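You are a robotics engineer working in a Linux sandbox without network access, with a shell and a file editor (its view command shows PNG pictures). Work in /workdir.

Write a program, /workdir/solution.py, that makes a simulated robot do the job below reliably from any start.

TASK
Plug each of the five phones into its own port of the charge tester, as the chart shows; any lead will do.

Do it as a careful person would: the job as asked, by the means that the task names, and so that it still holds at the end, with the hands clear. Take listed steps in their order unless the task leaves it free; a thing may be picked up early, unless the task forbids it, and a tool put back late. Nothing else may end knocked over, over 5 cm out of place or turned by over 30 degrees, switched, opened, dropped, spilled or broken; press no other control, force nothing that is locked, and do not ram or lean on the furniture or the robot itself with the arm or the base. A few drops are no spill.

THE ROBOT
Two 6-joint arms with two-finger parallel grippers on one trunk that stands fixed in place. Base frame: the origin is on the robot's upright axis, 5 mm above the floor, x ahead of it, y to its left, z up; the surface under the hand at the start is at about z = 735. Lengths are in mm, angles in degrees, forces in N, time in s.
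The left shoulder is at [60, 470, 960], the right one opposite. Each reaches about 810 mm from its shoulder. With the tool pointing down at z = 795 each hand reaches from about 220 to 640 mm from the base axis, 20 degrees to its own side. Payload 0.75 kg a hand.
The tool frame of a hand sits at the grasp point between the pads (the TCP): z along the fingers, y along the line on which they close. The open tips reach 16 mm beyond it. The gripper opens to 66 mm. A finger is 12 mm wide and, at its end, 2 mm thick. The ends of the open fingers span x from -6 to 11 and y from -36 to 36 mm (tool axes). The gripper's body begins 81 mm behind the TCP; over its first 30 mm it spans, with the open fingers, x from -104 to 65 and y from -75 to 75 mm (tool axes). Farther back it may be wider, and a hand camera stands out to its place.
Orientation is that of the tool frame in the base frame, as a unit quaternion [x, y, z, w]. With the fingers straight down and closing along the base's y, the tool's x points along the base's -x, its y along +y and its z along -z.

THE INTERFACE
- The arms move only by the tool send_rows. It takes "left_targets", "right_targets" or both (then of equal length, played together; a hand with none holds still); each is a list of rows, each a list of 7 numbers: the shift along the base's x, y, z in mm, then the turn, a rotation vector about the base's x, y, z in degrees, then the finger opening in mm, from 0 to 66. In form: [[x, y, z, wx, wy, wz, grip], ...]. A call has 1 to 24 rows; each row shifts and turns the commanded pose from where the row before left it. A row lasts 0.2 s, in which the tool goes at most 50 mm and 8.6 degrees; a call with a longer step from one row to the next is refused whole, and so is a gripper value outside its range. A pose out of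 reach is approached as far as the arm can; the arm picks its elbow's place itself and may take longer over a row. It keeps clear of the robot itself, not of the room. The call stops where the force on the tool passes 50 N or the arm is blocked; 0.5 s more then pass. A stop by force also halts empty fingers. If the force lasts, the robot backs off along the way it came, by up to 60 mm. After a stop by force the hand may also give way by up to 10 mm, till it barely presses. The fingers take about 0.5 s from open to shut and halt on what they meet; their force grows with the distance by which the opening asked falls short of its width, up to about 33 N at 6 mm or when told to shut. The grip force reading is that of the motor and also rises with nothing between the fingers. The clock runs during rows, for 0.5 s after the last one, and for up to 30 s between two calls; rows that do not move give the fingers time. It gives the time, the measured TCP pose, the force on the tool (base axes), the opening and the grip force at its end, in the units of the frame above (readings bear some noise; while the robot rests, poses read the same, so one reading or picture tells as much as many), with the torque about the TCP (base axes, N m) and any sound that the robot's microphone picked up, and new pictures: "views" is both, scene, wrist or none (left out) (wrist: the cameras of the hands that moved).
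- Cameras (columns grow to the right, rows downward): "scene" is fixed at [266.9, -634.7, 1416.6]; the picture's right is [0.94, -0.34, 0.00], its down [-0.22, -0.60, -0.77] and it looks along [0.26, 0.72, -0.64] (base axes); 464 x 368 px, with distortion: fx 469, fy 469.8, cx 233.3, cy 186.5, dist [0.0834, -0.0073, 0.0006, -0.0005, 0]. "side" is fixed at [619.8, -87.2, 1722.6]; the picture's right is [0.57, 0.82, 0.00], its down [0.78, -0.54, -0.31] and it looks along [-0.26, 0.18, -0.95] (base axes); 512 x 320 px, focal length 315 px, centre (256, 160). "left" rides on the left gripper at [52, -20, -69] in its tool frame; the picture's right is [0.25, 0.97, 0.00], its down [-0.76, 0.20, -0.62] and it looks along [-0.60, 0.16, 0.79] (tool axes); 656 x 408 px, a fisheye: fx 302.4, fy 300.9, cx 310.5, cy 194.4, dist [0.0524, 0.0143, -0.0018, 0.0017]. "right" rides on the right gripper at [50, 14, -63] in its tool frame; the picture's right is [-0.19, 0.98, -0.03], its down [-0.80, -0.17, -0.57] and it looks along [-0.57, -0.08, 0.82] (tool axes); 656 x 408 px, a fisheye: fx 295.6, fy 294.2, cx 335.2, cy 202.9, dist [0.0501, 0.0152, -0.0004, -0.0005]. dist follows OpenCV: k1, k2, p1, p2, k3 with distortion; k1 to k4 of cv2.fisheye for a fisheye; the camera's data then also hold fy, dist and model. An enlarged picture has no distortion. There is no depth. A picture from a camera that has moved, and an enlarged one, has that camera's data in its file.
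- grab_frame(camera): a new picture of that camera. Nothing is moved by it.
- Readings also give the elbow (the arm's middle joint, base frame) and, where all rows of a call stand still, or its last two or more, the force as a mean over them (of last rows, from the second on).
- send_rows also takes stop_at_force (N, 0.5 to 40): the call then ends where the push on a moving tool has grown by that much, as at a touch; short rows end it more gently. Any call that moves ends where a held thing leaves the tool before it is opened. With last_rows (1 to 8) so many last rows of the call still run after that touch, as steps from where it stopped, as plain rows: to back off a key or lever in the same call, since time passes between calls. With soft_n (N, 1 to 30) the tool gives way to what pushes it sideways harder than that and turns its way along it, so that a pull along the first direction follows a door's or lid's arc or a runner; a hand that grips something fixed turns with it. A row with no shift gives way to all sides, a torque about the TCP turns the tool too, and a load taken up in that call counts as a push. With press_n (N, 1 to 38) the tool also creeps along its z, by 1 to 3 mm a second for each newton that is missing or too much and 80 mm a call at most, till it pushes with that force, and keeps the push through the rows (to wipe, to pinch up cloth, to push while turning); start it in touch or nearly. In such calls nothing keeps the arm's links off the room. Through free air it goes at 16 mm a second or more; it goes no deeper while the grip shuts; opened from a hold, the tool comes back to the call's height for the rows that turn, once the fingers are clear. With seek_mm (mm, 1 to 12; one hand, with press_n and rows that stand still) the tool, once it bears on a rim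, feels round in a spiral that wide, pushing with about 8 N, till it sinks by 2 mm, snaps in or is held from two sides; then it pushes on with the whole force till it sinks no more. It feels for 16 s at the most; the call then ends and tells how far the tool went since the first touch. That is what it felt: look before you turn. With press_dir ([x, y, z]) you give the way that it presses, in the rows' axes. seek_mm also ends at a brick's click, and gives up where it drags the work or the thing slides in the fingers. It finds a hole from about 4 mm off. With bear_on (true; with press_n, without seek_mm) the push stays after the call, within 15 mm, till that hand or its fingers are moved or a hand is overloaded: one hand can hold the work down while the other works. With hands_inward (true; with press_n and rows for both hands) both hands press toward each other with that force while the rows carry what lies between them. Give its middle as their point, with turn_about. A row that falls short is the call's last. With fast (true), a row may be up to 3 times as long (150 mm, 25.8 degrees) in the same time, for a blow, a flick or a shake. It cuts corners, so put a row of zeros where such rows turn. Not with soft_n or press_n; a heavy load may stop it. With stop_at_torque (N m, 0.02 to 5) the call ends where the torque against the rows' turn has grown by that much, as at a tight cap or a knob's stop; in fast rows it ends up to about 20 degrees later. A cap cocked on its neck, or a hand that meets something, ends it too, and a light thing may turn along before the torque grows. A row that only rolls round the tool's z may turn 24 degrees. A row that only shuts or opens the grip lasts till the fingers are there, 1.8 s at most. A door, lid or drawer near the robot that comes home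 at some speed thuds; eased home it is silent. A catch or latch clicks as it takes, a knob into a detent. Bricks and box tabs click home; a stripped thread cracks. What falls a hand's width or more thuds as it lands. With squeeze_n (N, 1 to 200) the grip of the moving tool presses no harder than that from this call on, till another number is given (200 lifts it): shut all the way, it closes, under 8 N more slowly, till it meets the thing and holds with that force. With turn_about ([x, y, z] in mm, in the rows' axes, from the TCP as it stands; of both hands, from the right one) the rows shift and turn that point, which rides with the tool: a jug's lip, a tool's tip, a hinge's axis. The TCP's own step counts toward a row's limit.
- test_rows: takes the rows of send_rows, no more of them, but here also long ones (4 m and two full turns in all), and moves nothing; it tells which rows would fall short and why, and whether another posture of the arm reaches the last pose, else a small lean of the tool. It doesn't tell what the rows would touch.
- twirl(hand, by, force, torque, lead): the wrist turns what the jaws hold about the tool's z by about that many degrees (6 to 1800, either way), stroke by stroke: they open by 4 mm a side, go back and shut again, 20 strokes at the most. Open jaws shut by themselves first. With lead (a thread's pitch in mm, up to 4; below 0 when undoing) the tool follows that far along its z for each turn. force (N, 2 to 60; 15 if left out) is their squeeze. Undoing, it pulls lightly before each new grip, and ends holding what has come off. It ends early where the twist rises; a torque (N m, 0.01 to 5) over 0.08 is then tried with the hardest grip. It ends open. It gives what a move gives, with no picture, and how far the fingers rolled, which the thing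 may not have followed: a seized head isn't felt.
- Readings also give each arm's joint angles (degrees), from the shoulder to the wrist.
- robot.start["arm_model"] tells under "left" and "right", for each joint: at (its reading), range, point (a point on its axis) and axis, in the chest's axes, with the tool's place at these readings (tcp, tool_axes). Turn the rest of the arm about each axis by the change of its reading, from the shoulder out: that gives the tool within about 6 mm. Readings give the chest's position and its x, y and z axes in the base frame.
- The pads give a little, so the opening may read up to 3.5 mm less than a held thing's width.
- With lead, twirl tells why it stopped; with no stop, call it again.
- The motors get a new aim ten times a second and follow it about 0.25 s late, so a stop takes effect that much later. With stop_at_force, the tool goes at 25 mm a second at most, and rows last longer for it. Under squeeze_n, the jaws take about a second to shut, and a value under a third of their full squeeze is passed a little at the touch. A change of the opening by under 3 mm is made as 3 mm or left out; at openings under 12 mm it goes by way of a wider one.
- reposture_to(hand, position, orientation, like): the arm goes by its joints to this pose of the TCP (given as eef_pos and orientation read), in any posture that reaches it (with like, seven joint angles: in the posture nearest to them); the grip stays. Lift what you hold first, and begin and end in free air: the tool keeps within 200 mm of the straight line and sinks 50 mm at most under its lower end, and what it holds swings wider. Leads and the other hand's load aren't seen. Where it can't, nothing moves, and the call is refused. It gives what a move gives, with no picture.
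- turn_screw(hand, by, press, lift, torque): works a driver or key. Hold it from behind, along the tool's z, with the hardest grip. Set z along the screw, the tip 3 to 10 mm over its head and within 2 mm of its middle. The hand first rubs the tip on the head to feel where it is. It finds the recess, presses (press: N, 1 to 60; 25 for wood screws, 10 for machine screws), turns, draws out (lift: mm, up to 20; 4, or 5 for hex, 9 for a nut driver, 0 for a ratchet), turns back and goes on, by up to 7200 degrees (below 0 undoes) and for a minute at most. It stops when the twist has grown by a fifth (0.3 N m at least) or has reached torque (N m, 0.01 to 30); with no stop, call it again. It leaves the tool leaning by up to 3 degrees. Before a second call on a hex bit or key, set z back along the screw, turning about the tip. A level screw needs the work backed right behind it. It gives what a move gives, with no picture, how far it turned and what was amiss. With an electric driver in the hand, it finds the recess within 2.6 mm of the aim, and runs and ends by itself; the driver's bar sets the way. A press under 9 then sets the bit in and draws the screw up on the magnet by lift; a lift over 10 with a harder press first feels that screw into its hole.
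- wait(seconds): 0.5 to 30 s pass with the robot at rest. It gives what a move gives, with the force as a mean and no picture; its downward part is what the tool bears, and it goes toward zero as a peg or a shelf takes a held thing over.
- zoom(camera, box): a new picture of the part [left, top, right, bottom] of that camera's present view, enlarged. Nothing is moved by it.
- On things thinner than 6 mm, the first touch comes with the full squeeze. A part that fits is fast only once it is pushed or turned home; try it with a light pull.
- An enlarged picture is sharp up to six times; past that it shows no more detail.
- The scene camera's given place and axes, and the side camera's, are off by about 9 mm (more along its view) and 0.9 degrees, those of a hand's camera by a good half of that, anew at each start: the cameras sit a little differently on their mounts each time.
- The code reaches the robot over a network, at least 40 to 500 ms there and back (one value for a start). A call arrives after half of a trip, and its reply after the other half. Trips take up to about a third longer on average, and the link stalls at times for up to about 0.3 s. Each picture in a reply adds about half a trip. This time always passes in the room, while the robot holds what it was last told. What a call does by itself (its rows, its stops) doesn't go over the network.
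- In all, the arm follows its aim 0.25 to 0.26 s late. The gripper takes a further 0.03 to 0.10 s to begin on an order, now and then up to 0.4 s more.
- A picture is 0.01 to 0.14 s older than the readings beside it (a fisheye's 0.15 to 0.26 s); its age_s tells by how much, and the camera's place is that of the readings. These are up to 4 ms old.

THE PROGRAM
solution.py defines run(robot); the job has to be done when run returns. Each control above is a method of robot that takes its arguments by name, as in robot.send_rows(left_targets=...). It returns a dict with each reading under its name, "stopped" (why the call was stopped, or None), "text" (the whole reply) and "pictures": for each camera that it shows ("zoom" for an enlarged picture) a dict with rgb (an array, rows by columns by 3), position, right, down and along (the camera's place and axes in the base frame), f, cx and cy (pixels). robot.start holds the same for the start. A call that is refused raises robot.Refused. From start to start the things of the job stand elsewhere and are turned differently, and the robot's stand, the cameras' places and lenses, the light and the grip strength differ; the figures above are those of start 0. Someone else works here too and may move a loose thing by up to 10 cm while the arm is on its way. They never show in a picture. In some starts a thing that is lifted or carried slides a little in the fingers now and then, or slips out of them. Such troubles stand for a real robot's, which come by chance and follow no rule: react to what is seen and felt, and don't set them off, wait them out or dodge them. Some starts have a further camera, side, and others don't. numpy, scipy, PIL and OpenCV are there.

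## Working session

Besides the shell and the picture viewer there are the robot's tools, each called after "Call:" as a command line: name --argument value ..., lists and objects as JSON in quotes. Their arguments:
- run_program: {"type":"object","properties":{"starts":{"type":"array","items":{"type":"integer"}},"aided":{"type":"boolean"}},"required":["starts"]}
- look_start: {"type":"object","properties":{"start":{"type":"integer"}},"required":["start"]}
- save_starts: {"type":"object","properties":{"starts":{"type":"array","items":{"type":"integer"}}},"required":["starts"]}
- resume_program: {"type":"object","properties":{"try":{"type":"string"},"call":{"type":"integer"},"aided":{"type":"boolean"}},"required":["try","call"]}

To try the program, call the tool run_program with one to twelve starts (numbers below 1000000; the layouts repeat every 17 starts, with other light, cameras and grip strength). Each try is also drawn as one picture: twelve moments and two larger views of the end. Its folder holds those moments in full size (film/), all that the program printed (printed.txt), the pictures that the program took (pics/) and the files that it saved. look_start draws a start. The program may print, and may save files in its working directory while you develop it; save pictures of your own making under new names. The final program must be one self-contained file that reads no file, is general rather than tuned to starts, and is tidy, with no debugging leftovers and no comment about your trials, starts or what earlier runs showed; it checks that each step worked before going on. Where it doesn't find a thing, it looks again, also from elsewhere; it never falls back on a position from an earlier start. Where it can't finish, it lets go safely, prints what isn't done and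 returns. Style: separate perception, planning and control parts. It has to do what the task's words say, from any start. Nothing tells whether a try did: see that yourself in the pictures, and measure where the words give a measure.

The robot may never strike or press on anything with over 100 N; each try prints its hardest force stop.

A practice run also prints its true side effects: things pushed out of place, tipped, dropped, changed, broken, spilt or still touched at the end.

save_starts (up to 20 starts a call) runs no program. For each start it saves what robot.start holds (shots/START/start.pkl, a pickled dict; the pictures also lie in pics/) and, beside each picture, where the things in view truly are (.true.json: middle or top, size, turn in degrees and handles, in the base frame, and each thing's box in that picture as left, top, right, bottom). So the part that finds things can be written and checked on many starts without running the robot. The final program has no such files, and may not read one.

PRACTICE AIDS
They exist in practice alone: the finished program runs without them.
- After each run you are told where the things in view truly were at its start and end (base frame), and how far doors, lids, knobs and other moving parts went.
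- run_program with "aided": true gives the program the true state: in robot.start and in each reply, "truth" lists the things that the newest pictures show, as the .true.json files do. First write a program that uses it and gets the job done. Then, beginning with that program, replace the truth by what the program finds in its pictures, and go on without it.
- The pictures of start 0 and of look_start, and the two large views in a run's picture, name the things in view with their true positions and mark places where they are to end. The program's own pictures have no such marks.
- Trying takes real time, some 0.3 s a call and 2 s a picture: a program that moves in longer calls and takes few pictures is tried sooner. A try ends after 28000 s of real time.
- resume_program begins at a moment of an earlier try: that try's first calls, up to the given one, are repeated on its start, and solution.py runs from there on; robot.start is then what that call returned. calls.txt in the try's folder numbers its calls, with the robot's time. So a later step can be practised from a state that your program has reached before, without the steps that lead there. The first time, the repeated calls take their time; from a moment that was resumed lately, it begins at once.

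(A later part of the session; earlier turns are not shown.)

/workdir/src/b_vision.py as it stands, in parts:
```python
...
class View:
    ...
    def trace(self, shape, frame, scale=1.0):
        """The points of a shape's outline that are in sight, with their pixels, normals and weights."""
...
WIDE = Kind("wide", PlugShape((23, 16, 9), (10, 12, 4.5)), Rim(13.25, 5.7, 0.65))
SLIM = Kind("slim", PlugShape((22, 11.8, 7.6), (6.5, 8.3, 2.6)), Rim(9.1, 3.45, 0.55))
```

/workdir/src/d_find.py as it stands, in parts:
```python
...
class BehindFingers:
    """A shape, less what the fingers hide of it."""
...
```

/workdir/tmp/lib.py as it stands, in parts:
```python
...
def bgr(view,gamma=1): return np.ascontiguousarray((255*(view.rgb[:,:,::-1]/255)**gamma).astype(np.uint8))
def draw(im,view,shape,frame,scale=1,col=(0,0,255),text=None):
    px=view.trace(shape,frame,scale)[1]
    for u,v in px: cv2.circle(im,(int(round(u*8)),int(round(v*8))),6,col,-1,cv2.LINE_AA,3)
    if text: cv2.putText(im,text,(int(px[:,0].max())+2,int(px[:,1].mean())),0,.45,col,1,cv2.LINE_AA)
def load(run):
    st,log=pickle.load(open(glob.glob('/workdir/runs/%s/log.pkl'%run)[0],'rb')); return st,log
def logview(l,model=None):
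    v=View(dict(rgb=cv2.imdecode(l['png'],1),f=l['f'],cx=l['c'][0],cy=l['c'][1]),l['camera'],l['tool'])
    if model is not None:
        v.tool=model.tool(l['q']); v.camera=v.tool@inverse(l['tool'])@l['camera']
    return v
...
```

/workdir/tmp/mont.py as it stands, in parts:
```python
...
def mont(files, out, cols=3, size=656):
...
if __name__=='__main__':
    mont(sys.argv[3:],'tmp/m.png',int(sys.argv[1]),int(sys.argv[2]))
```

Call:
run_program --starts '[0,35]' --aided true

```text
start 0: the program ran to its end; ended at 972 s after 571 calls; force stops 0; side effects: none; picture: runs/013_start0/film.png
truly, at the start (base frame, mm): white charging lead middle [319.0, 278.0, 737.0]; wide lead plug middle [456.0, 302.0, 739.0], turned -94.0 degrees; slim lead plug middle [438.0, 236.0, 739.0], turned -87.0 degrees; blue charging lead middle [314.0, 186.0, 737.0]; wide lead plug middle [450.0, 151.0, 739.0], turned -108.0 degrees; slim lead plug middle [419.0, 131.0, 739.0], turned -105.0 degrees; black charging lead middle [287.0, 105.0, 737.0]; wide lead plug middle [417.0, 48.0, 739.0], turned -138.0 degrees; slim lead plug middle [363.0, 27.0, 739.0], turned -78.0 degrees; teal charging lead middle [319.0, -62.0, 737.0]; wide lead plug middle [411.0, 17.0, 739.0], turned -76.0 degrees; slim lead plug middle [461.0, -53.0, 739.0], turned -90.0 degrees; purple charging lead middle [324.0, -180.0, 737.0]; wide lead plug middle [453.0, -175.0, 739.0], turned -100.0 degrees; slim lead plug middle [453.0, -193.0, 739.0], turned -86.0 degrees; cased phone middle [550.0, 232.0, 775.0], turned -82.0 degrees
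truly, at the end (base frame, mm): white charging lead middle [364.0, 116.0, 747.0]; wide lead plug middle [479.0, 37.0, 743.0], turned -113.0 degrees; slim lead plug middle [450.0, 232.0, 739.0], turned -44.0 degrees; blue charging lead middle [352.0, 107.0, 744.0]; wide lead plug middle [483.0, 68.0, 775.0], turned -90.0 degrees; slim lead plug middle [441.0, 201.0, 739.0], turned -57.0 degrees; black charging lead middle [371.0, 131.0, 741.0]; wide lead plug middle [456.0, 56.0, 739.0], turned -159.0 degrees; slim lead plug middle [444.0, 243.0, 747.0], turned -8.0 degrees; teal charging lead middle [384.0, -113.0, 753.0]; wide lead plug middle [502.0, -59.0, 777.0], turned -82.0 degrees; slim lead plug middle [516.0, -131.0, 775.0], turned -82.0 degrees; purple charging lead middle [355.0, -103.0, 745.0]; wide lead plug middle [492.0, 2.0, 775.0], turned -76.0 degrees; slim lead plug middle [456.0, -202.0, 739.0], turned -98.0 degrees; cased phone middle [539.0, 312.0, 775.0], turned -82.0 degrees

start 35: the program ran to its end; ended at 615 s after 366 calls; force stops 1, the hardest at 59 N; side effects: none; picture: runs/013_start35/film.png
truly, at the start (base frame, mm): white charging lead middle [283.0, 240.0, 745.0]; wide lead plug middle [398.0, 160.0, 747.0], turned -102.0 degrees; slim lead plug middle [330.0, 178.0, 745.0], turned -56.0 degrees; blue charging lead middle [365.0, 111.0, 743.0]; wide lead plug middle [504.0, 149.0, 746.0], turned -87.0 degrees; slim lead plug middle [481.0, 84.0, 745.0], turned -72.0 degrees; black charging lead middle [351.0, -79.0, 745.0]; wide lead plug middle [427.0, 22.0, 746.0], turned -62.0 degrees; slim lead plug middle [488.0, -53.0, 745.0], turned -99.0 degrees; teal charging lead middle [344.0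, -146.0, 743.0]; wide lead plug middle [462.0, -86.0, 746.0], turned -73.0 degrees; slim lead plug middle [473.0, -129.0, 745.0], turned -73.0 degrees; purple charging lead middle [368.0, -258.0, 743.0]; wide lead plug middle [475.0, -204.0, 746.0], turned -34.0 degrees; slim lead plug middle [500.0, -249.0, 745.0], turned -78.0 degrees; cased phone middle [588.0, 153.0, 782.0], turned -90.0 degrees
truly, at the end (base frame, mm): white charging lead middle [381.0, 283.0, 751.0]; wide lead plug middle [401.0, 162.0, 746.0], turned -127.0 degrees; slim lead plug middle [504.0, 233.0, 782.0], turned -90.0 degrees; blue charging lead middle [345.0, 132.0, 744.0]; wide lead plug middle [500.0, 149.0, 746.0], turned -87.0 degrees; slim lead plug middle [431.0, 148.0, 751.0], turned -77.0 degrees; black charging lead middle [372.0, -110.0, 752.0]; wide lead plug middle [502.0, -99.0, 784.0], turned -90.0 degrees; slim lead plug middle [482.0, -55.0, 745.0], turned -85.0 degrees; teal charging lead middle [375.0, -179.0, 759.0]; wide lead plug middle [502.0, -132.0, 784.0], turned -90.0 degrees; slim lead plug middle [502.0, -203.0, 780.0], turned -88.0 degrees; purple charging lead middle [370.0, -281.0, 751.0]; wide lead plug middle [475.0, -205.0, 746.0], turned -49.0 degrees; slim lead plug middle [506.0, -283.0, 781.0], turned -90.0 degrees; screenless phone middle [529.0, -490.0, 759.0], turned -108.0 degrees
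```

```bash
cd /workdir && grep -v '^ *$' runs/013_start0/printed.txt | cut -c1-170 | head -190
```

```text
rig [ 506.02    7.33  775.81    8.03   31.67    3.93   -1.29    0.09  218.7     0.     -0.18  138.36   -0.03    0.14  299.14   -0.02    0.06 -136.38   -0.01   -0.05 -216.
[('blue slim plug', np.float64(0.62)), ('blue wide plug', np.float64(0.61)), ('green wide plug', np.float64(0.7)), ('black slim plug', np.float64(0.64)), ('black wide plu
green slim plug phone [('right', 30)]
   fit 41 q 0.73 s 0.988 [-0.4   0.47 -0.33 -0.64 -1.88  0.31]
   fit 42 q 0.62 s 0.989 [ 0.65 -0.27 -0.25 -0.27  2.59 -0.22]
   landed 0.60 [-2.13  1.7  -2.68]
   width 10.6 body 11.9
   held 44 q 0.60 [ 0.55 -0.18 -0.33 -0.5  -0.74  0.52] ('slim', [460.0, -53.0, 792.0], 0.0, 90)
   socket look 1 [-0.18 -0.09  0.03 -0.01  0.   -0.  ]
   held 46 q 0.58 [ 0.44 -0.16 -0.22 -0.55 -0.32  0.24] ('slim', [484.0, -136.0, 761.0], 8.0, 90)
   ready 3 [-1.84 -0.77  0.02 -0.2   0.07 -0.02]
   push 1 0 [-2.8  -1.36 -2.88 -0.47  0.36  0.16] 
   push 2.5 2 [ 1.57 -3.82 -2.06 -0.43  0.49  0.04] 
   push 4 4 [ 1.53 -3.64 -2.17 -0.37  0.36 -0.08] 
   ready 1 [-2.59 -0.09 -0.    0.09 -0.14 -0.08]
   push 1 0 [-0.22  0.43 -0.19  0.02  0.03 -0.13] 
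   push 2.5 2 [ 1.39  0.28 -0.23  0.15 -0.02 -0.26] 
   push 4 4 [ 3.26  0.88 -0.48  0.    0.09  0.17] 
   push 6.6 4 [ 3.43  1.12 -0.61  0.04  0.3   0.11] 
   [call 134] ['heard: snap']
   push 6.6 8 [ 7.36  0.98 -0.14  0.38 -0.03  0.05] SNAP
   push 6.6 0 [ 7.55 -0.1   0.02 -0.03 -0.1  -0.3 ] 
   held 47 q 0.63 [ 0.5  -0.14 -0.29 -0.32 -0.34  0.21] ('slim', [516.0, -131.0, 775.0], 8.0, 90)
   seen at [ 1.27 -0.11 -0.23 -0.38 -0.43 -0.05]
   open [ 7.55 -0.1   0.02 -0.03 -0.1  -0.3 ]
green wide plug port 5 [('right', 30)]
   fit 50 q 0.66 s 0.992 [-0.91  1.18 -0.23 -0.32  0.82  0.57]
   fit 51 q 0.60 s 0.988 [ 0.14 -0.07  0.07 -0.51 -1.7   0.23]
   landed -0.05 [-4.59  1.55 -4.24]
   width 14.7 body 15.8
   held 53 q 0.57 [ 2.58 -0.02 -0.49  0.31 -1.17  0.16] ('wide', [422.0, 16.0, 794.0], 38.0, 90)
   socket look 1 [ 0.    0.06 -0.19 -0.02 -0.01  0.02]
   held 55 q 0.56 [ 2.25  0.01 -0.4   0.07 -0.8   0.29] ('wide', [469.0, -62.0, 762.0], 8.0, 90)
   ready 3 [-2.27 -0.   -0.95  0.09  0.01  0.04]
   push 1 0 [-1.2   0.72  0.93  0.43  0.16 -0.09] 
   push 2.5 2 [-0.24  0.32  2.13  0.51  0.38 -0.55] 
   ready 2 [-2.1  -0.19  0.38 -0.09 -0.19 -0.03]
   push 1 0 [-1.08 -0.33  1.45 -0.1  -0.09  0.08] 
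   push 2.5 2 [-0.45 -0.74  1.68  0.15  0.28  0.03] 
   ready 3 [-3.01 -0.32  0.17 -0.06  0.06 -0.02]
   push 1 0 [-0.34  1.37  1.47  0.1   0.07 -0.16] 
   push 2.5 2 [-0.18  1.55  1.31  0.17  0.45 -0.44] 
   ready 3 [-1.8  -0.   -1.92  0.09  0.04 -0.1 ]
   push 1 0 [-1.85  0.71 -1.47  0.2   0.14 -0.12] 
   push 2.5 2 [-0.93  0.09 -1.11  0.22  0.42  0.09] 
   ready 1 [-2.81  1.13 -0.12 -0.01 -0.03 -0.22]
   push 1 0 [-0.6   1.63 -0.64 -0.13 -0.02 -0.16] 
   push 2.5 2 [-0.46  1.52 -0.66  0.18  0.51 -0.68] 
   ready 3 [-1.08 -0.19  1.53 -0.08  0.24  0.22]
   push 1 0 [-1.07 -0.22  1.61 -0.03  0.23  0.13] 
   push 2.5 2 [-0.78 -0.52  2.03  0.05  0.39 -0.12] 
   ready 2 [-2.45  0.07  2.35  0.17  0.06 -0.02]
   push 1 0 [-0.1   0.72  1.66  0.08  0.15  0.02] 
   push 2.5 2 [ 1.23  0.71  1.4  -0.14  0.09 -0.01] 
   push 4 4 [ 3.41  0.62  1.56 -0.14  0.19 -0.12] 
   [call 208] ['heard: snap']
   push 9.9 4 [ 7.98  0.66  1.36 -0.19  0.33 -0.13] SNAP
   push 9.9 0 [ 7.94  0.57  1.23 -0.27  0.22 -0.46] 
   held 56 q 0.60 [ 0.89  0.2  -1.29 -0.51 11.09 -0.76] ('wide', [502.0, -59.0, 777.0], 7.0, 87)
   seen at [-1.23  0.42 -2.29 -0.76 11.32 -1.25]
   open [10.84 -0.81 -0.1  -0.26  0.16 -0.23]
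black slim plug phone [('left', 30)]
   fit 59 q 0.56 s 1.012 [-0.69  0.32  0.34  1.07 -0.58  0.95]
   fit 60 q 0.53 s 1.013 [ 0.2   0.07 -0.25  0.12  0.19  0.11]
   landed 1.03 [-2.71  0.04 -2.9 ]
   width 10.6 body 11.9
   held 62 q 0.45 [0.66 0.33 0.6  1.08 2.28 0.23] ('slim', [362.0, 27.0, 790.0], 12.0, 90)
   socket look 0 [ 0.13 -0.04 -0.09 -0.01 -0.   -0.01]
   held 64 q 0.51 [0.93 0.39 0.4  1.36 1.92 0.28] ('slim', [446.0, 137.0, 760.0], 7.0, 90)
   ready 2 [-2.57  0.38  0.19  0.14 -0.06 -0.18]
   push 1 0 [-0.92  2.62 -0.04  0.43  0.06 -0.22] 
   push 2.5 2 [ 1.3   4.73 -0.03  0.31  0.1   0.25] 
   push 4 4 [ 1.32  4.53 -0.21  0.16  0.27  0.34] 
   ready 1 [-1.94  0.01 -0.05 -0.04 -0.04  0.  ]
   push 1 0 [-1.95  0.28 -0.11  0.1  -0.03 -0.14] 
   push 2.5 2 [ 1.41  4.15 -0.5   0.32  0.16  0.05] 
   push 4 4 [ 1.53  4.21 -0.61  0.16  0.22  0.35] 
   ready 3 [-0.54 -0.32  1.4  -0.01 -0.28  0.1 ]
   push 1 0 [-0.38 -0.55  1.64  0.04 -0.3  -0.06] 
   push 2.5 2 [ 1.61 -0.46  1.99 -0.29 -0.26  0.03] 
   push 4 4 [ 1.79 -1.08  2.74 -0.33  0.11  0.04] 
   ready 3 [-2.2  -0.77 -1.6  -0.06 -0.12 -0.08]
   push 1 0 [-0.04  1.19 -1.3   0.07 -0.04 -0.15] 
   push 2.5 2 [ 1.31  2.08 -1.26  0.1   0.15 -0.18] 
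   push 4 4 [ 1.63  1.9  -0.51  0.01  0.13  0.08] 
   ready 2 [-2.21  0.59  0.02 -0.04 -0.21  0.09]
   push 1 0 [ 1.09 -0.92  3.06 -0.2  -0.51 -0.09] 
   push 2.5 2 [ 1.67 -0.6   2.55 -0.26 -0.29 -0.18] 
   push 4 4 [ 1.8  -0.88  2.78 -0.48  0.03  0.08] 
   ready 3 [-2.02 -0.69 -1.13  0.03 -0.   -0.09]
   push 1 0 [ 1.75 -2.3   1.99 -0.25 -0.33 -0.17] 
   push 2.5 2 [ 1.74 -2.4   2.36 -0.3  -0.03 -0.01] 
   push 4 4 [ 2.07 -2.43  2.38 -0.46  0.2   0.18] 
   ready 3 [-1.19 -0.31  1.1   0.05 -0.12  0.12]
   push 1 0 [-0.23  0.87  0.57  0.23 -0.07  0.04] 
   push 2.5 2 [ 2.63  1.66 -0.05 -0.03  0.24  0.37] 
   push 4 4 [ 3.57  0.96 -0.15  0.26  0.22  0.05] 
   push 6.6 4 [ 4.39  0.81 -0.36  0.36  0.29  0.06] 
   push 6.6 8 [ 6.7   0.57 -0.38  0.09  0.25  0.2 ] 
   [call 289] ['heard: snap']
   push 6.6 12 [ 8.79  0.89 -0.6  -0.2   0.26  0.32] SNAP
   push 6.6 0 [ 8.42  0.93 -0.27  0.07  0.19  0.29] 
   held 65 q 0.51 [ 0.23  0.29  0.07 -0.22  0.47 -0.21] ('slim', [479.0, 142.0, 775.0], 8.0, 88)
   seen at [ 2.02  0.87 -0.21 -0.18  0.65  0.05]
   open [ 8.05  0.92 -0.35  0.08  0.31  0.25]
black wide plug port 4 []
blue slim plug phone [('left', 30)]
   fit 68 q 0.67 s 0.991 [ 0.15  0.08 -0.35 -0.02  0.25 -0.46]
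   fit 69 q 0.58 s 0.982 [-0.73 -0.14  0.98  0.68  0.49  0.18]
   landed 1.24 [-0.14 -0.09 -3.24]
   width 11.2 body 11.9
   held 71 q 0.40 [ 4.   -0.15  0.94 -0.52 -0.47  1.53] ('slim', [419.0, 126.0, 795.0], -28.0, 92)
   [call 310] ['heard: pop']
   socket look 0 [-0.09 -0.13 -0.16  0.01  0.01 -0.03]
   held 73 q 0.44 [ 5.1  -0.14  0.04 -0.76 -0.69  0.45] ('slim', [440.0, 216.0, 761.0], 8.0, 92)
   ready 3 [-3.27 -0.84 -0.93 -0.04  0.26 -0.12]
   push 1 0 [-2.91 -1.   -1.99  0.01  0.49 -0.16] 
   push 2.5 2 [-2.58 -0.61 -3.38  0.2   0.57 -0.29] 
   ready 3 [-3.28 -0.86 -0.87 -0.    0.11 -0.01]
   push 1 0 [-2.61 -0.98 -2.5   0.34  0.42 -0.05] 
   push 2.5 2 [-2.16 -1.1  -2.83  0.28  0.51 -0.1 ] 
   ready 1 [-3.98  0.33  0.89 -0.09  0.12  0.04]
   push 1 0 [-3.58  1.    0.85  0.2   0.15 -0.32] 
   push 2.5 2 [-2.65  2.06  1.02  0.06  0.24  0.17] 
   ready 3 [-2.29 -0.43 -0.56  0.09  0.09  0.25]
   push 1 0 [-2.27 -0.74 -0.5   0.16  0.19  0.06] 
   push 2.5 2 [-2.16 -0.87 -0.71  0.15  0.51 -0.18] 
   ready 3 [-2.18 -0.43  0.5  -0.07  0.15  0.24]
   push 1 0 [-2.16 -0.45  0.48  0.01  0.19  0.1 ] 
   push 2.5 2 [-1.99 -0.16  0.01  0.14  0.47 -0.39] 
   ready 0 [-2.62 -1.25 -0.5  -0.1   0.28  0.11]
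   push 1 0 [-2.29 -1.3  -0.55 -0.15  0.46  0.18] 
   push 2.5 2 [-2.14 -1.14 -0.65 -0.12  0.54  0.11] 
   ready 3 [-2.09 -0.36  1.77 -0.15  0.02  0.11]
   push 1 0 [-1.91 -0.46  2.06  0.27  0.08 -0.38] 
   push 2.5 2 [-1.59 -0.53  2.15  0.3   0.35 -0.48] 
   ready 3 [-1.49 -0.97 -0.49 -0.26 -0.12  0.16]
   push 1 0 [-1.39 -0.77 -0.68 -0.03 -0.03 -0.24] 
   push 2.5 2 [-0.87 -0.33 -0.77 -0.16  0.02 -0.1 ] 
   held 74 q 0.47 [ 4.75  0.3   0.25 -0.84  0.64 -0.74] ('slim', [464.0, 220.0, 775.0], 8.0, 88)
blue wide plug port 1 [('left', 30)]
   fit 76 q 0.62 s 1.000 [-0.77  0.06 -0.02  0.25  1.26  0.1 ]
   fit 77 q 0.56 s 0.998 [ 0.18 -0.02  0.13  0.3  -2.59 -0.6 ]
   landed 0.66 [-1.97  0.91 -3.87]
   width 14.7 body 15.8
   held 79 q 0.53 [ 0.52  0.21 -0.03 -0.18 -1.27 -0.85] ('wide', [445.0, 154.0, 794.0], -24.0, 90)
   socket look 0 [ 0.04 -0.04 -0.19 -0.    0.   -0.01]
   held 81 q 0.52 [-0.69 -0.34  0.77 -0.42 -0.04 -1.03] ('wide', [453.0, 61.0, 763.0], 7.0, 90)
   ready 3 [-2.42 -0.83  0.42 -0.11  0.1   0.01]
   push 1 0 [ 0.61  1.11  0.3   0.06  0.15 -0.09] 
   push 2.5 2 [ 1.6   1.37 -0.23 -0.18  0.27  0.08] 
   push 4 4 [ 1.98  1.26 -0.12 -0.22  0.5  -0.04] 
   ready 3 [-2.95 -0.52 -0.95 -0.25  0.25  0.06]
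   push 1 0 [-0.38  2.27 -5.78  0.24  0.57 -0.03] 
   push 2.5 2 [ 1.02  2.94 -5.94  0.24  0.78  0.18] 
   ready 3 [-1.69  0.    0.32  0.05 -0.08 -0.02]
   push 1 0 [-0.67  0.78  0.17  0.09 -0.07  0.03] 
   push 2.5 2 [ 1.74  1.8  -0.1   0.1   0.05 -0.25] 
   push 4 4 [ 1.74  1.68 -0.14  0.03  0.17 -0.19] 
   ready 3 [-2.01 -0.15 -0.06 -0.09 -0.04  0.01]
   push 1 0 [ 0.5  -0.66 -0.26 -0.14 -0.02  0.04] 
   push 2.5 2 [ 1.8  -0.36 -0.29  0.12  0.25 -0.05] 
   push 4 4 [ 3.53 -0.04 -0.45  0.16  0.28 -0.13] 
   push 9.9 4 [ 7.07  0.09 -0.48  0.23  0.66  0.05] 
   [call 426] ['heard: snap']
   push 9.9 8 [ 9.48  0.26 -0.6  -0.27  0.65  0.38] SNAP
   push 9.9 0 [ 9.76  0.09 -0.27 -0.15  0.3   0.4 ] 
   held 82 q 0.52 [ 0.02  0.01  0.29  0.04 -0.41 -0.59] ('wide', [486.0, 66.0, 777.0], 8.0, 90)
   seen at [-0.06 -0.08 -0.03 -0.12 -0.11 -0.19]
   open [10.3   0.44  0.06 -0.05  0.1   0.45]
purple slim plug phone [('right', 30)]
   fit 85 q 0.74 s 0.994 [ 0.1   0.56 -0.26 -0.49 -1.71  0.55]
   fit 86 q 0.62 s 0.987 [ 0.06 -0.19  0.45 -0.77  2.33 -0.33]
   landed 8.45 [1.73 2.13 4.48]
   width 0.0 body 11.9
   held 88 q -0.02 [-1.03 -0.38 -2.11  0.37 -2.04  0.12] ('slim', [453.0, -200.0, 739.0], 0.0, 90)
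   socket look 0 [ 0.13  0.02  0.21  0.   -0.03  0.01]
   held 90 q 0.01 [-0.58 -0.12 -1.28 -0.08 -1.28  0.74] ('slim', [453.0, -200.0, 739.0], 0.0, 90)
   ready 2 [-2.06 -0.38  0.03  0.06  0.14  0.24]
   push 1 0 [ 3.41  0.51  4.39  0.42 -0.36  0.15] 
   push 2.5 2 [ 9.33 -2.02  8.31  0.81 -0.98 -0.25] 
   push 4 4 [14.4  -4.39 11.65  1.06 -1.61 -0.73] 
   push 6.6 4 [18.28 -3.59 15.06  1.3  -2.06 -0.64] 
   push 6.6 8 [ 23.76 -11.17  16.93   1.46  -2.48  -0.93] 
   push 6.6 12 [ 32.03 -16.04  21.96   2.14  -3.49  -1.76] 
   push 6.6 16 [ 36.75 -21.99  23.66   2.5   -4.17  -2.23] 
   push 6.6 20 [ 43.43 -26.44  27.31   3.22  -5.24  -2.59] 
   push 6.6 25 [ 49.96 -33.44  31.     3.47  -5.93  -2.9 ] 
   push 6.6 30 [ 56.61 -37.15  35.16   4.32  -7.07  -3.21] 
   push 6.6 0 [15.19  3.02 14.69  1.16 -1.84  0.05] 
```

```bash
cd /workdir && cat > tmp/fits.py <<'E'
# usage: fits.py run what [cols size] [first last]
from lib import *
run,what=sys.argv[1:3]; st,log=load(run); V=[l for l in log if l['kind']=='view']; ims=[]
sel=[int(a) for a in sys.argv[5:]]
for l in log:
    if l['kind']=='fit' and l['what'] in what.split(',') and (not sel or l['view'] in sel):
        v=logview(V[l['view']]); K=WIDE if l['k']=='wide' else SLIM; im=bgr(v,.7)
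        sh=BehindFingers(K.plug,l['frame'],v,V[l['view']]['width']); _,px,_,w=v.trace(sh,l['frame'],l['scale'])
        for (u,vv),ww in zip(px,w):
            if ww>w.max()*.03: cv2.circle(im,(int(u*8),int(vv*8)),9,(0,0,255),-1,cv2.LINE_AA,3)
        cv2.putText(im,'%d %s %s'%(l['view'],l['col'],l['k']),(5,25),0,.8,(0,0,255),2); ims.append(im)
mont(ims,'tmp/m.png',int(sys.argv[3]),int(sys.argv[4])); print(len(ims),im.shape)
E
cat tmp/mont.py; python3 tmp/fits.py 013_start0 held 4 450 44 47 53 55 56 62 64 65 71 73 79 82
```

```text
import sys, cv2, numpy as np
def mont(files, out, cols=3, size=656):
    t=[]
    for f in files:
        im=cv2.imread(f) if isinstance(f,str) else f
        s=size/max(im.shape[:2]); im=cv2.resize(im,None,fx=s,fy=s,interpolation=cv2.INTER_AREA if s<1 else cv2.INTER_CUBIC)
        if isinstance(f,str): cv2.putText(im,'/'.join(f.split('/')[-3::2]),(4,14),0,0.45,(0,255,255),1)
        t.append(im)
    h=max(i.shape[0] for i in t); w=max(i.shape[1] for i in t)
    t=[cv2.copyMakeBorder(i,0,h-i.shape[0],0,w-i.shape[1],cv2.BORDER_CONSTANT) for i in t]
    while len(t)%cols: t.append(t[0]*0)
    cv2.imwrite(out,np.vstack([np.hstack(t[i:i+cols]) for i in range(0,len(t),cols)]))
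if __name__=='__main__':
    mont(sys.argv[3:],'tmp/m.png',int(sys.argv[1]),int(sys.argv[2]))
12 (656, 656, 3)
```

View /workdir/tmp/m.png

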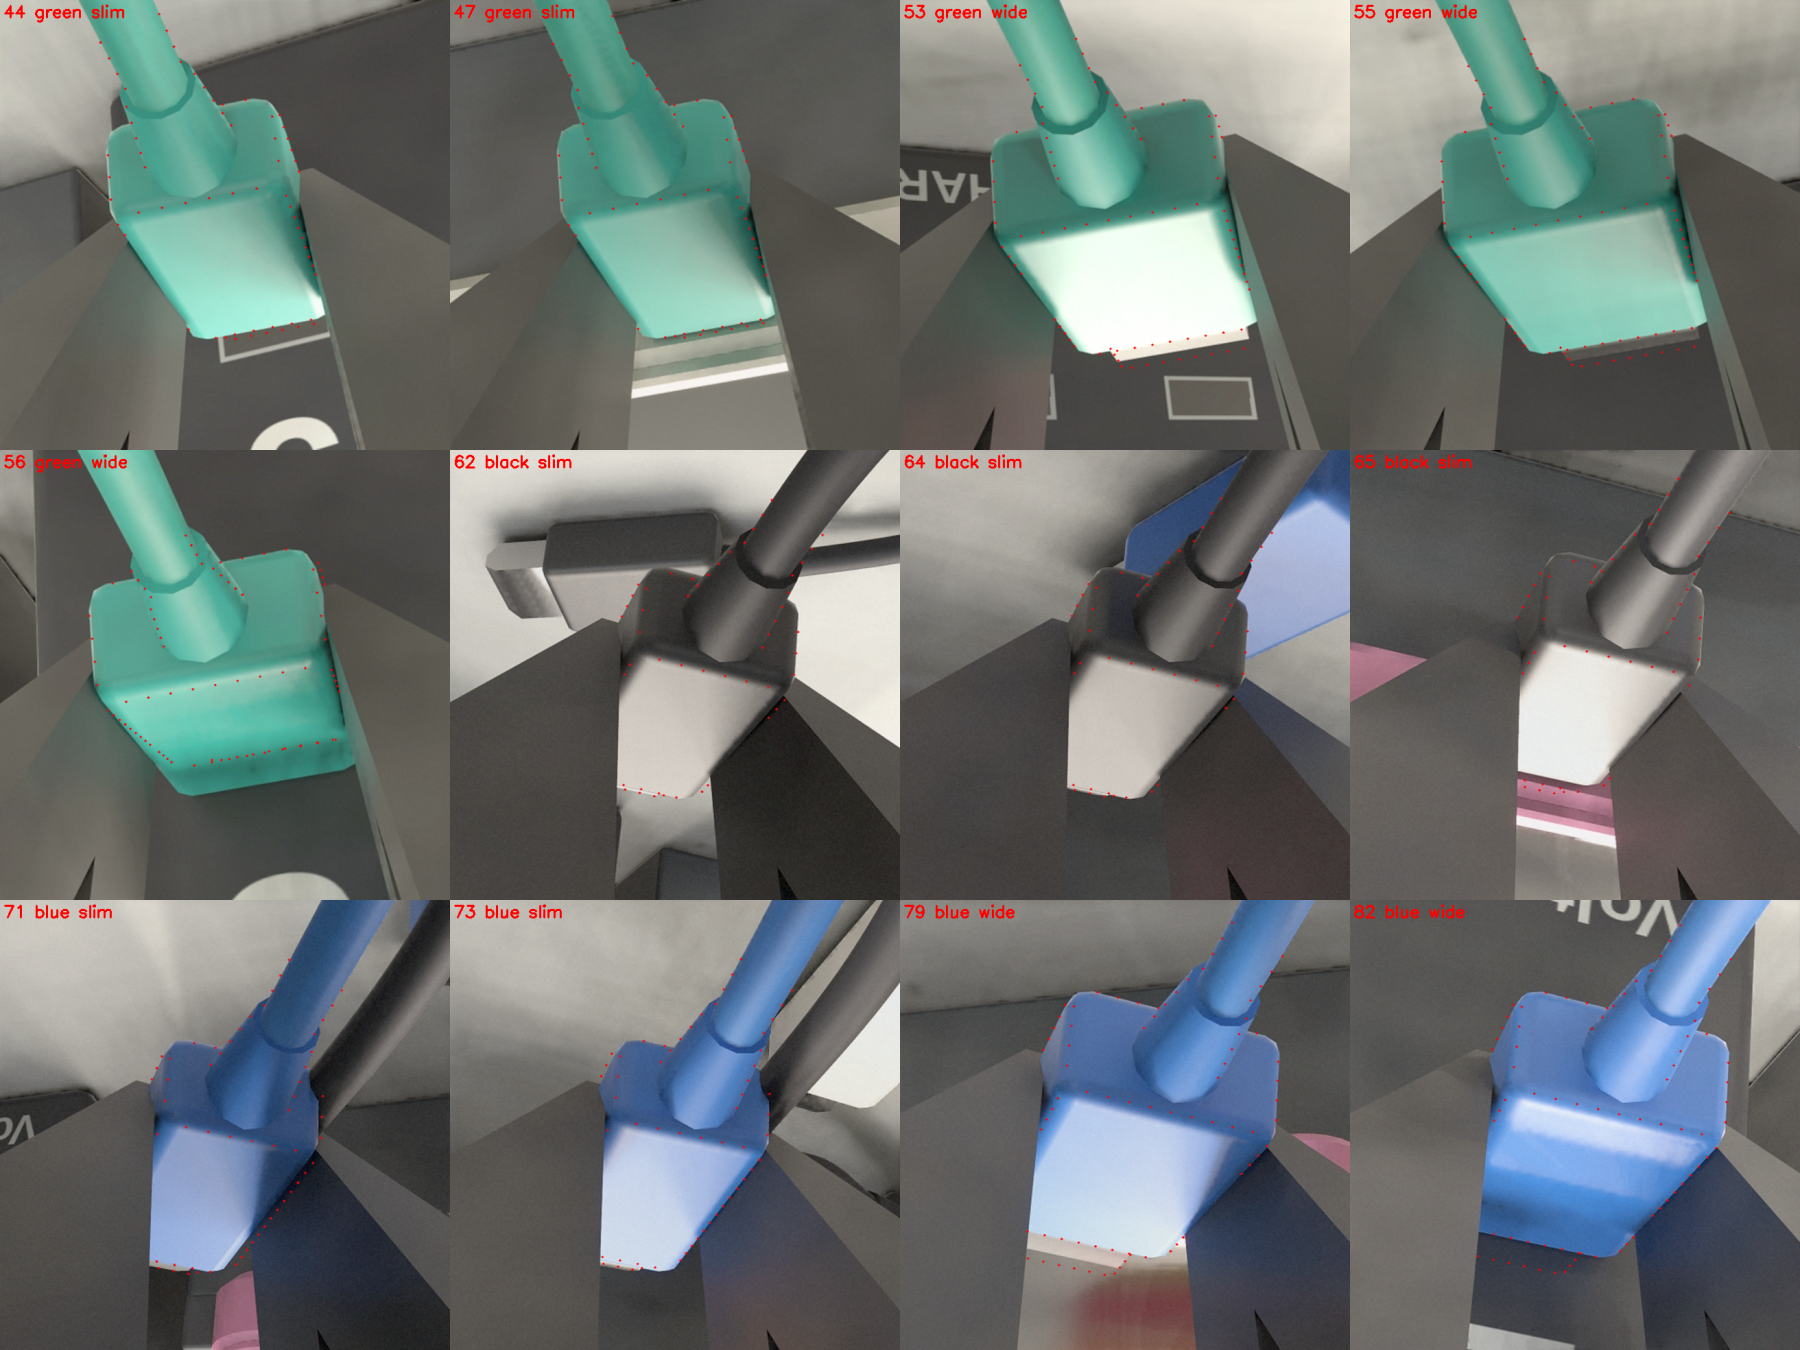

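```bash
cd /workdir && python3 tmp/fits.py 013_start0 lying,down,seated 4 450 41 42 43 48 50 51 57 68 69 70 85 86; grep -v '^ *$' runs/013_start35/printed.txt | grep -v 'push\|ready' | cut -c1-150 | head -90; head -1 runs/013_start*/printed.txt | cut -c150-
```

```text
12 (656, 656, 3)
rig [ 514.07  -66.72  782.39    0.18   32.53    4.58   -2.51   -0.05 -135.69   -0.02   -0.01 -217.12   -0.02    0.07  219.22    0.01    0.18  137.82  
[('green wide plug', np.float64(0.64)), ('blue wide plug', np.float64(0.66)), ('blue slim plug', np.float64(0.63)), ('black wide plug', np.float64(0.5
green slim plug phone [('right', 30)]
   fit 41 q 0.70 s 1.001 [-0.14 -0.12  0.04 -0.25 -1.18  0.17]
   fit 42 q 0.61 s 1.003 [ 0.67 -0.   -0.82 -0.69 -0.21  0.3 ]
   landed 0.61 [-1.54  0.32 -2.42]
   width 10.9 body 11.9
   held 44 q 0.58 [ 0.32 -0.21  0.24  0.21 -0.89  0.69] ('slim', [471.0, -130.0, 799.0], 18.0, 90)
   socket look 0 [-0.07  0.42  0.18  0.03 -0.02  0.05]
   held 46 q 0.60 [ 0.31 -0.2   0.22 -1.    0.48  0.41] ('slim', [473.0, -203.0, 768.0], 0.0, 90)
   [call 124] ['heard: snap']
   held 47 q 0.63 [ 0.44 -0.25  0.16  0.25 -0.97  0.68] ('slim', [506.0, -203.0, 782.0], 0.0, 90)
   seen at [ 0.64 -0.61 -0.64  0.37 -1.03  0.66]
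   open [ 7.07 -0.97 -1.2   0.12 -0.05 -0.08]
green wide plug port 5 [('right', 30)]
   fit 50 q 0.65 s 1.004 [ 0.22 -0.1   0.   -0.82 -2.44  0.71]
   fit 51 q 0.59 s 0.998 [-0.1   0.07  0.2  -0.44 -0.9   0.22]
   landed 0.70 [-0.37  1.66 -4.01]
   width 15.1 body 16.3
   held 53 q 0.47 [ 1.22 -0.14  0.05 -0.22 -0.81  0.66] ('wide', [459.0, -87.0, 799.0], 18.0, 90)
   socket look 0 [-0.02  0.36  0.3   0.04 -0.03  0.03]
   held 55 q 0.55 [ 1.36 -0.18 -0.04  0.36 -1.13  0.86] ('wide', [468.0, -130.0, 772.0], 0.0, 90)
   [call 154] ['heard: snap']
   held 56 q 0.55 [ 1.2  -0.14  0.05  0.1  -1.03  0.96] ('wide', [502.0, -132.0, 784.0], 0.0, 90)
   seen at [ 0.66  0.06 -0.29  0.06 -0.91  0.79]
   open [ 9.43 -1.12 -0.96 -0.26  0.21 -0.27]
black slim plug phone []
black wide plug port 4 [('right', 30)]
   fit 59 q 0.48 s 1.009 [ 0.2  -0.24  0.14 -0.93 -0.94  0.6 ]
   fit 60 q 0.44 s 0.999 [-0.17  0.14  0.38 -0.31 -0.76  0.29]
   landed 1.08 [-2.7   1.   -3.91]
   width 15.1 body 16.3
   held 62 q 0.48 [ 0.54 -0.21 -0.36  0.48 -1.09  0.96] ('wide', [425.0, 21.0, 800.0], 29.0, 90)
   socket look 0 [-0.04  0.21  0.18  0.02 -0.02  0.03]
   held 64 q 0.53 [ 0.58 -0.19 -0.38  0.68 -1.23  1.24] ('wide', [466.0, -98.0, 770.0], 1.0, 90)
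   [call 185] ['heard: snap']
   held 65 q 0.51 [ 0.32 -0.1  -0.25  0.62 -1.2   1.19] ('wide', [502.0, -99.0, 784.0], 0.0, 90)
   seen at [ 0.43  0.2  -0.15  0.58 -1.05  0.98]
   open [10.78 -0.43 -0.16  0.06  0.07 -0.43]
blue slim plug phone [('left', 30)]
   fit 68 q 0.73 s 0.995 [-0.   -0.27 -0.19  0.06 -1.99 -0.53]
   fit 69 q 0.71 s 0.995 [ 0.15  0.02 -0.2  -0.24 -0.57 -0.2 ]
   landed 0.36 [-3.78 -0.18 -2.92]
   width 10.9 body 11.9
   held 71 q 0.60 [ 1.13  0.21  0.13  0.61 -0.08  0.18] ('slim', [481.0, 84.0, 801.0], 17.0, 90)
   socket look 0 [-0.07 -0.19  0.24 -0.   -0.02 -0.04]
   held 73 q 0.60 [ 1.13  0.21  0.15  0.04 -0.39  0.12] ('slim', [473.0, 152.0, 767.0], 1.0, 90)
   held 74 q 0.67 [ 0.97  0.05  0.49  0.58 -1.92 -0.58] ('slim', [499.0, 152.0, 781.0], 0.0, 90)
blue wide plug port 1 [('left', 30)]
   fit 76 q 0.05 s 1.003 [ 4.07 -2.45  0.11  0.08  0.19 -4.48]
   [call 273] ['stops so far: 1, the hardest at 59 N', 'stopped in row 5 (left hand): the force on the tool passed its limit at 59 N (the readings are
TROUBLE the left arm was stopped: stopped in row 5 (left hand): the force on the tool passed its limit at 59 N (the readings are from after the stop);
   [call 274] ['stops so far: 1, the hardest at 59 N']
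   [call 275] ['stops so far: 1, the hardest at 59 N']
purple slim plug phone [('right', 30)]
   [call 276] ['stops so far: 1, the hardest at 59 N']
   [call 278] ['stops so far: 1, the hardest at 59 N']
   fit 78 q 0.68 s 0.998 [ 0.05 -0.28 -0.03 -0.26 -1.22 -0.13]
   [call 280] ['stops so far: 1, the hardest at 59 N']
   fit 79 q 0.62 s 0.997 [ 0.68 -0.04 -0.85  1.01 -1.06  0.44]
   [call 282] ['stops so far: 1, the hardest at 59 N']
   [call 283] ['stops so far: 1, the hardest at 59 N']
   landed 0.07 [-1.86  0.32 -2.84]
   [call 285] ['stops so far: 1, the hardest at 59 N']
   [call 286] ['stops so far: 1, the hardest at 59 N']
   width 10.9 body 11.9
   held 81 q 0.56 [ 0.48 -0.06  0.18 -1.53  0.86 -0.22] ('slim', [499.0, -248.0, 804.0], 12.0, 90)
   [call 288] ['stops so far: 1, the hardest at 59 N']
   socket look 0 [ 0.03  0.28  0.2   0.03 -0.02  0.03]
   held 83 q 0.59 [ 1.07 -0.22 -0.19  0.78 -1.15  0.51] ('slim', [475.0, -283.0, 769.0], 0.0, 90)
   [call 291] ['stops so far: 1, the hardest at 59 N']
   [call 292] ['stops so far: 1, the hardest at 59 N']
   [call 293] ['stops so far: 1, the hardest at 59 N']
   [call 294] ['stops so far: 1, the hardest at 59 N']
   [call 295] ['stops so far: 1, the hardest at 59 N']
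   [call 296] ['stops so far: 1, the hardest at 59 N']
   [call 297] ['stops so far: 1, the hardest at 59 N']
   [call 298] ['stops so far: 1, the hardest at 59 N']
   [call 299] ['stops so far: 1, the hardest at 59 N']
   [call 300] ['stops so far: 1, the hardest at 59 N']
   [call 301] ['stops so far: 1, the hardest at 59 N']
   [call 302] ['stops so far: 1, the hardest at 59 N']
   [call 303] ['stops so far: 1, the hardest at 59 N']
   [call 304] ['stops so far: 1, the hardest at 59 N']
   [call 305] ['stops so far: 1, the hardest at 59 N']
   [call 306] ['stops so far: 1, the hardest at 59 N']
   [call 307] ['stops so far: 1, the hardest at 59 N']
   [call 308] ['stops so far: 1, the hardest at 59 N']
   [call 309] ['heard: snap', 'stops so far: 1, the hardest at 59 N']
   [call 310] ['stops so far: 1, the hardest at 59 N']

  -0.01   -0.05 -216.82    0.07] table 734.2 scales 0.9898236984637727 1.0116121069415789 0.009888956366863943 [[68.0, 140.0, 13.0]]


  -0.01   -0.12  300.58    0.03] table 739.7 scales 1.016528174549167 1.0108749052206458 0.021982918650983587 [[69.0, 142.0, 13.0]]
```

View /workdir/tmp/m.png

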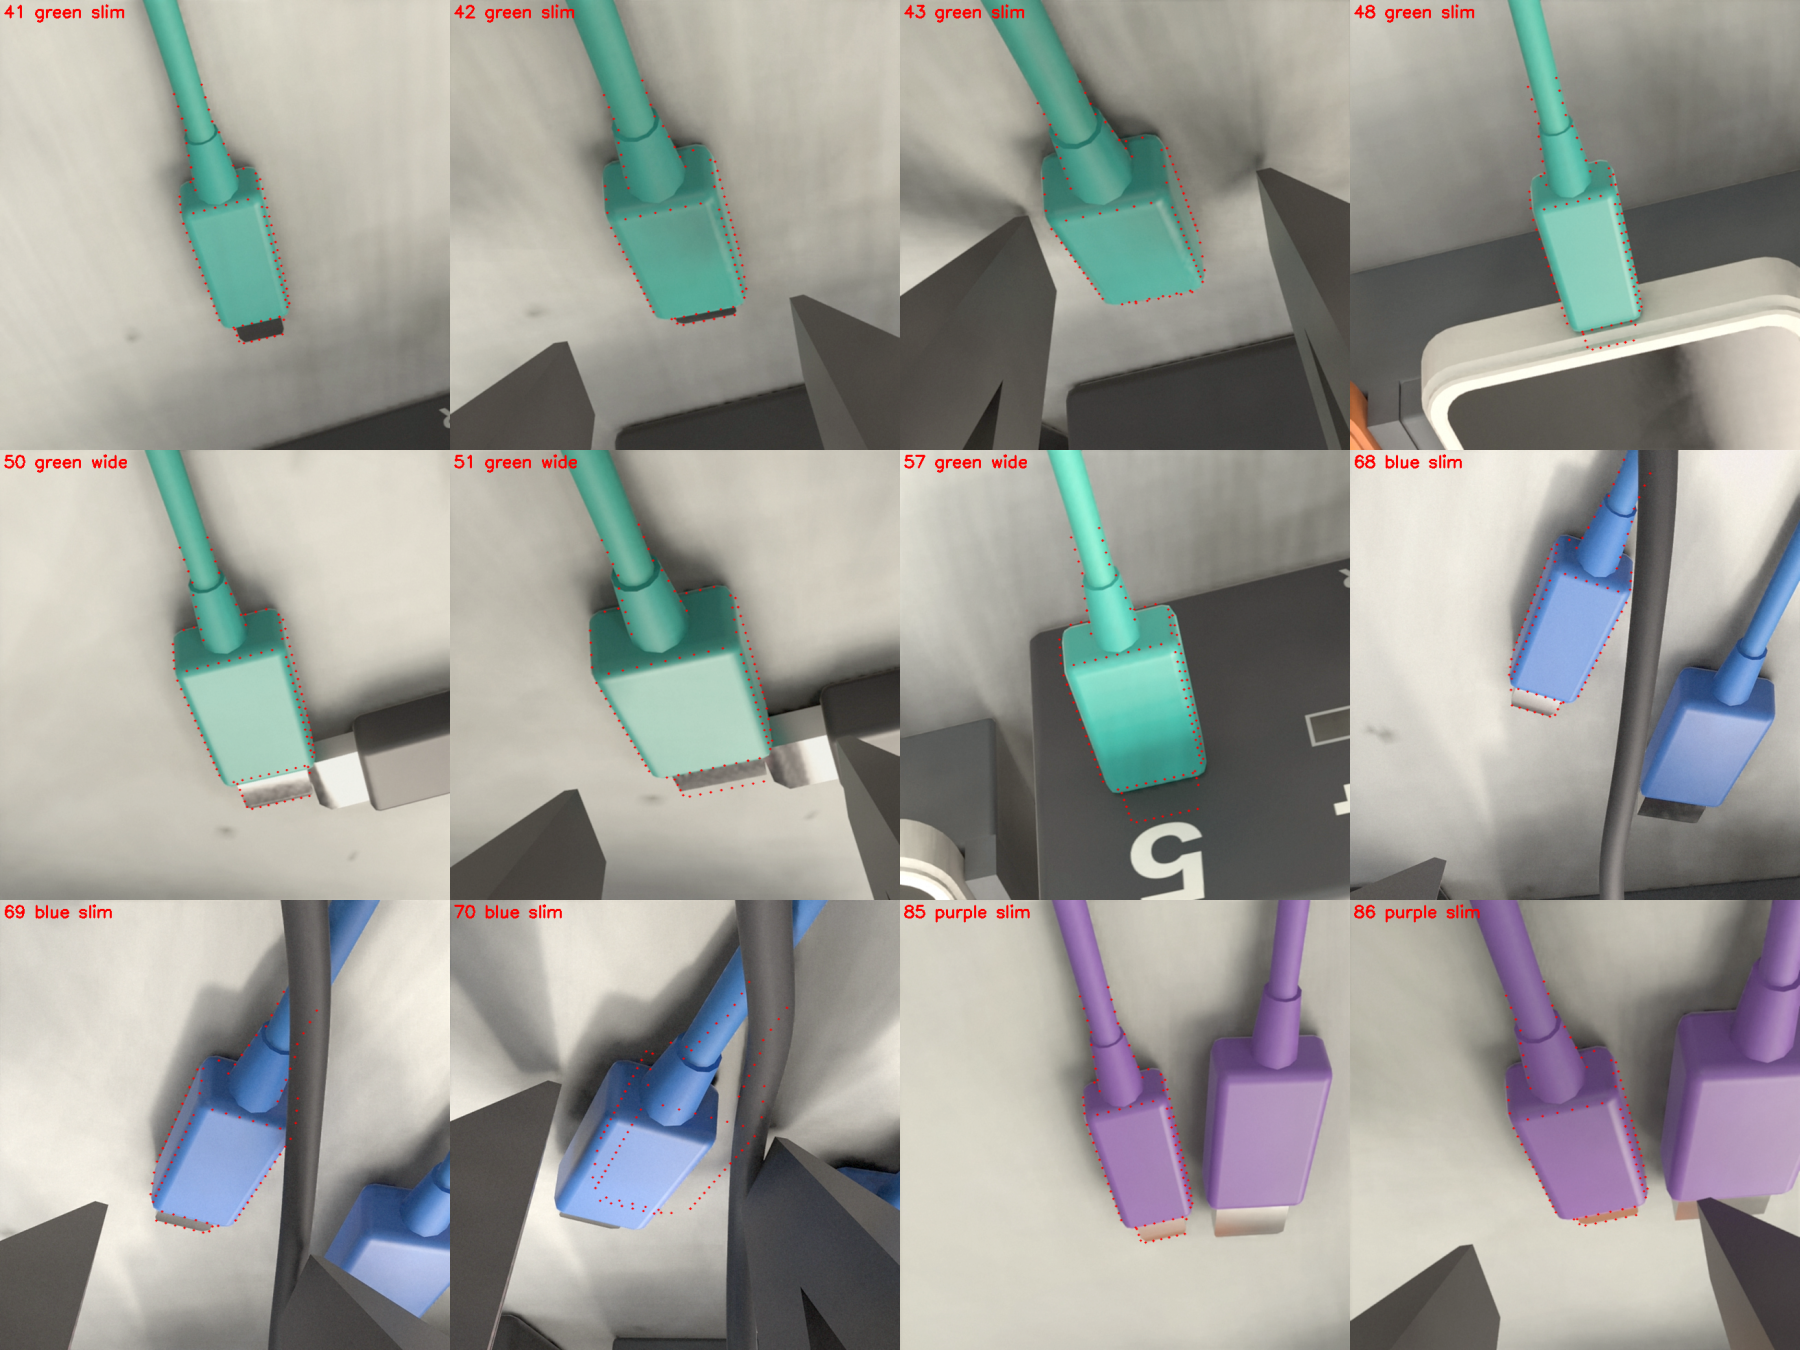

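```bash
cd /workdir && cat > tmp/views.py <<'E'
# usage: views.py run cols size idx...
from lib import *
st,log=load(sys.argv[1]); V=[l for l in log if l['kind']=='view']; ims=[]
for i in map(int,sys.argv[4:]):
    v=logview(V[i]); im=bgr(v,.75)
    for l in log:
        if l['kind']=='fit' and l['view']==V[i]['index']:
            K=WIDE if l['k']=='wide' else SLIM; draw(im,v,K.plug,l['frame'],l['scale'],text=l.get('text'))
    cv2.putText(im,'%d %s %s'%(V[i]['index'],V[i]['h'],V[i]['tag']),(5,25),0,.8,(0,0,255),2); ims.append(im)
mont(ims,'tmp/m.png',int(sys.argv[2]),int(sys.argv[3]))
E
python3 tmp/views.py 013_start35 3 600 66 73 74 75 76 58; grep -v '^ *$' runs/013_start35/printed.txt | grep -A38 'blue slim plug phone' | cut -c1-100 | tail -32
```

```text
   held 73 q 0.60 [ 1.13  0.21  0.15  0.04 -0.39  0.12] ('slim', [473.0, 152.0, 767.0], 1.0, 90)
   ready 3 [-3.13  0.06 -0.27 -0.1  -0.1  -0.05]
   push 1 0 [-0.84  0.27  1.27 -0.15  0.04 -0.12] 
   push 2.5 2 [ 0.53  0.66  2.17 -0.22  0.09 -0.09] 
   ready 0 [-2.96  0.44 -0.3  -0.05 -0.04  0.12]
   push 1 0 [ 0.3   0.14 -0.58 -0.07  0.    0.09] 
   push 2.5 2 [ 0.89 -0.11 -0.6  -0.07  0.14  0.13] 
   ready 1 [-1.64  0.04  1.05 -0.22  0.05  0.27]
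   push 1 0 [ 0.69 -0.09  3.18 -0.22 -0.13  0.26] 
   push 2.5 2 [ 0.88 -0.07  3.15 -0.28  0.02  0.22] 
   ready 1 [-1.95  0.18 -0.59 -0.   -0.05 -0.01]
   push 1 0 [-1.91  0.22 -0.51  0.05  0.07 -0.19] 
   push 2.5 2 [ 0.81  0.81  0.8  -0.1   0.02 -0.17] 
   ready 3 [-2.52  0.9  -0.74 -0.04 -0.   -0.23]
   push 1 0 [-1.32  0.84  0.13 -0.09  0.   -0.34] 
   push 2.5 2 [ 0.8   0.71  1.28 -0.29 -0.15 -0.42] 
   ready 3 [-0.93 -0.31 -0.39 -0.19  0.08  0.3 ]
   push 1 0 [ 0.88 -0.55 -0.51 -0.23  0.11  0.34] 
   push 2.5 2 [ 1.61 -1.02 -0.53  0.    0.07  0.23] 
   push 4 4 [ 1.93 -1.17 -0.65 -0.15  0.29  0.12] 
   ready 3 [-1.99 -0.03  2.11  0.18 -0.19 -0.31]
   push 1 0 [ 1.65 -0.99  5.28 -0.11 -0.51 -0.23] 
   push 2.5 2 [ 1.92 -1.11  5.62 -0.29 -0.2  -0.02] 
   push 4 4 [ 1.77 -1.17  5.55 -0.37  0.01 -0.06] 
   ready 3 [-1.36 -0.98 -0.85 -0.08 -0.09 -0.3 ]
   push 1 0 [-1.28 -0.95 -0.85 -0.18  0.05 -0.16] 
   push 2.5 2 [ 1.   -0.08 -0.74 -0.13 -0.    0.07] 
   held 74 q 0.67 [ 0.97  0.05  0.49  0.58 -1.92 -0.58] ('slim', [499.0, 152.0, 781.0], 0.0, 90)
blue wide plug port 1 [('left', 30)]
   fit 76 q 0.05 s 1.003 [ 4.07 -2.45  0.11  0.08  0.19 -4.48]
   [call 273] ['stops so far: 1, the hardest at 59 N', 'stopped in row 5 (left hand): the force on t
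TROUBLE the left arm was stopped: stopped in row 5 (left hand): the force on the tool passed its lim
```

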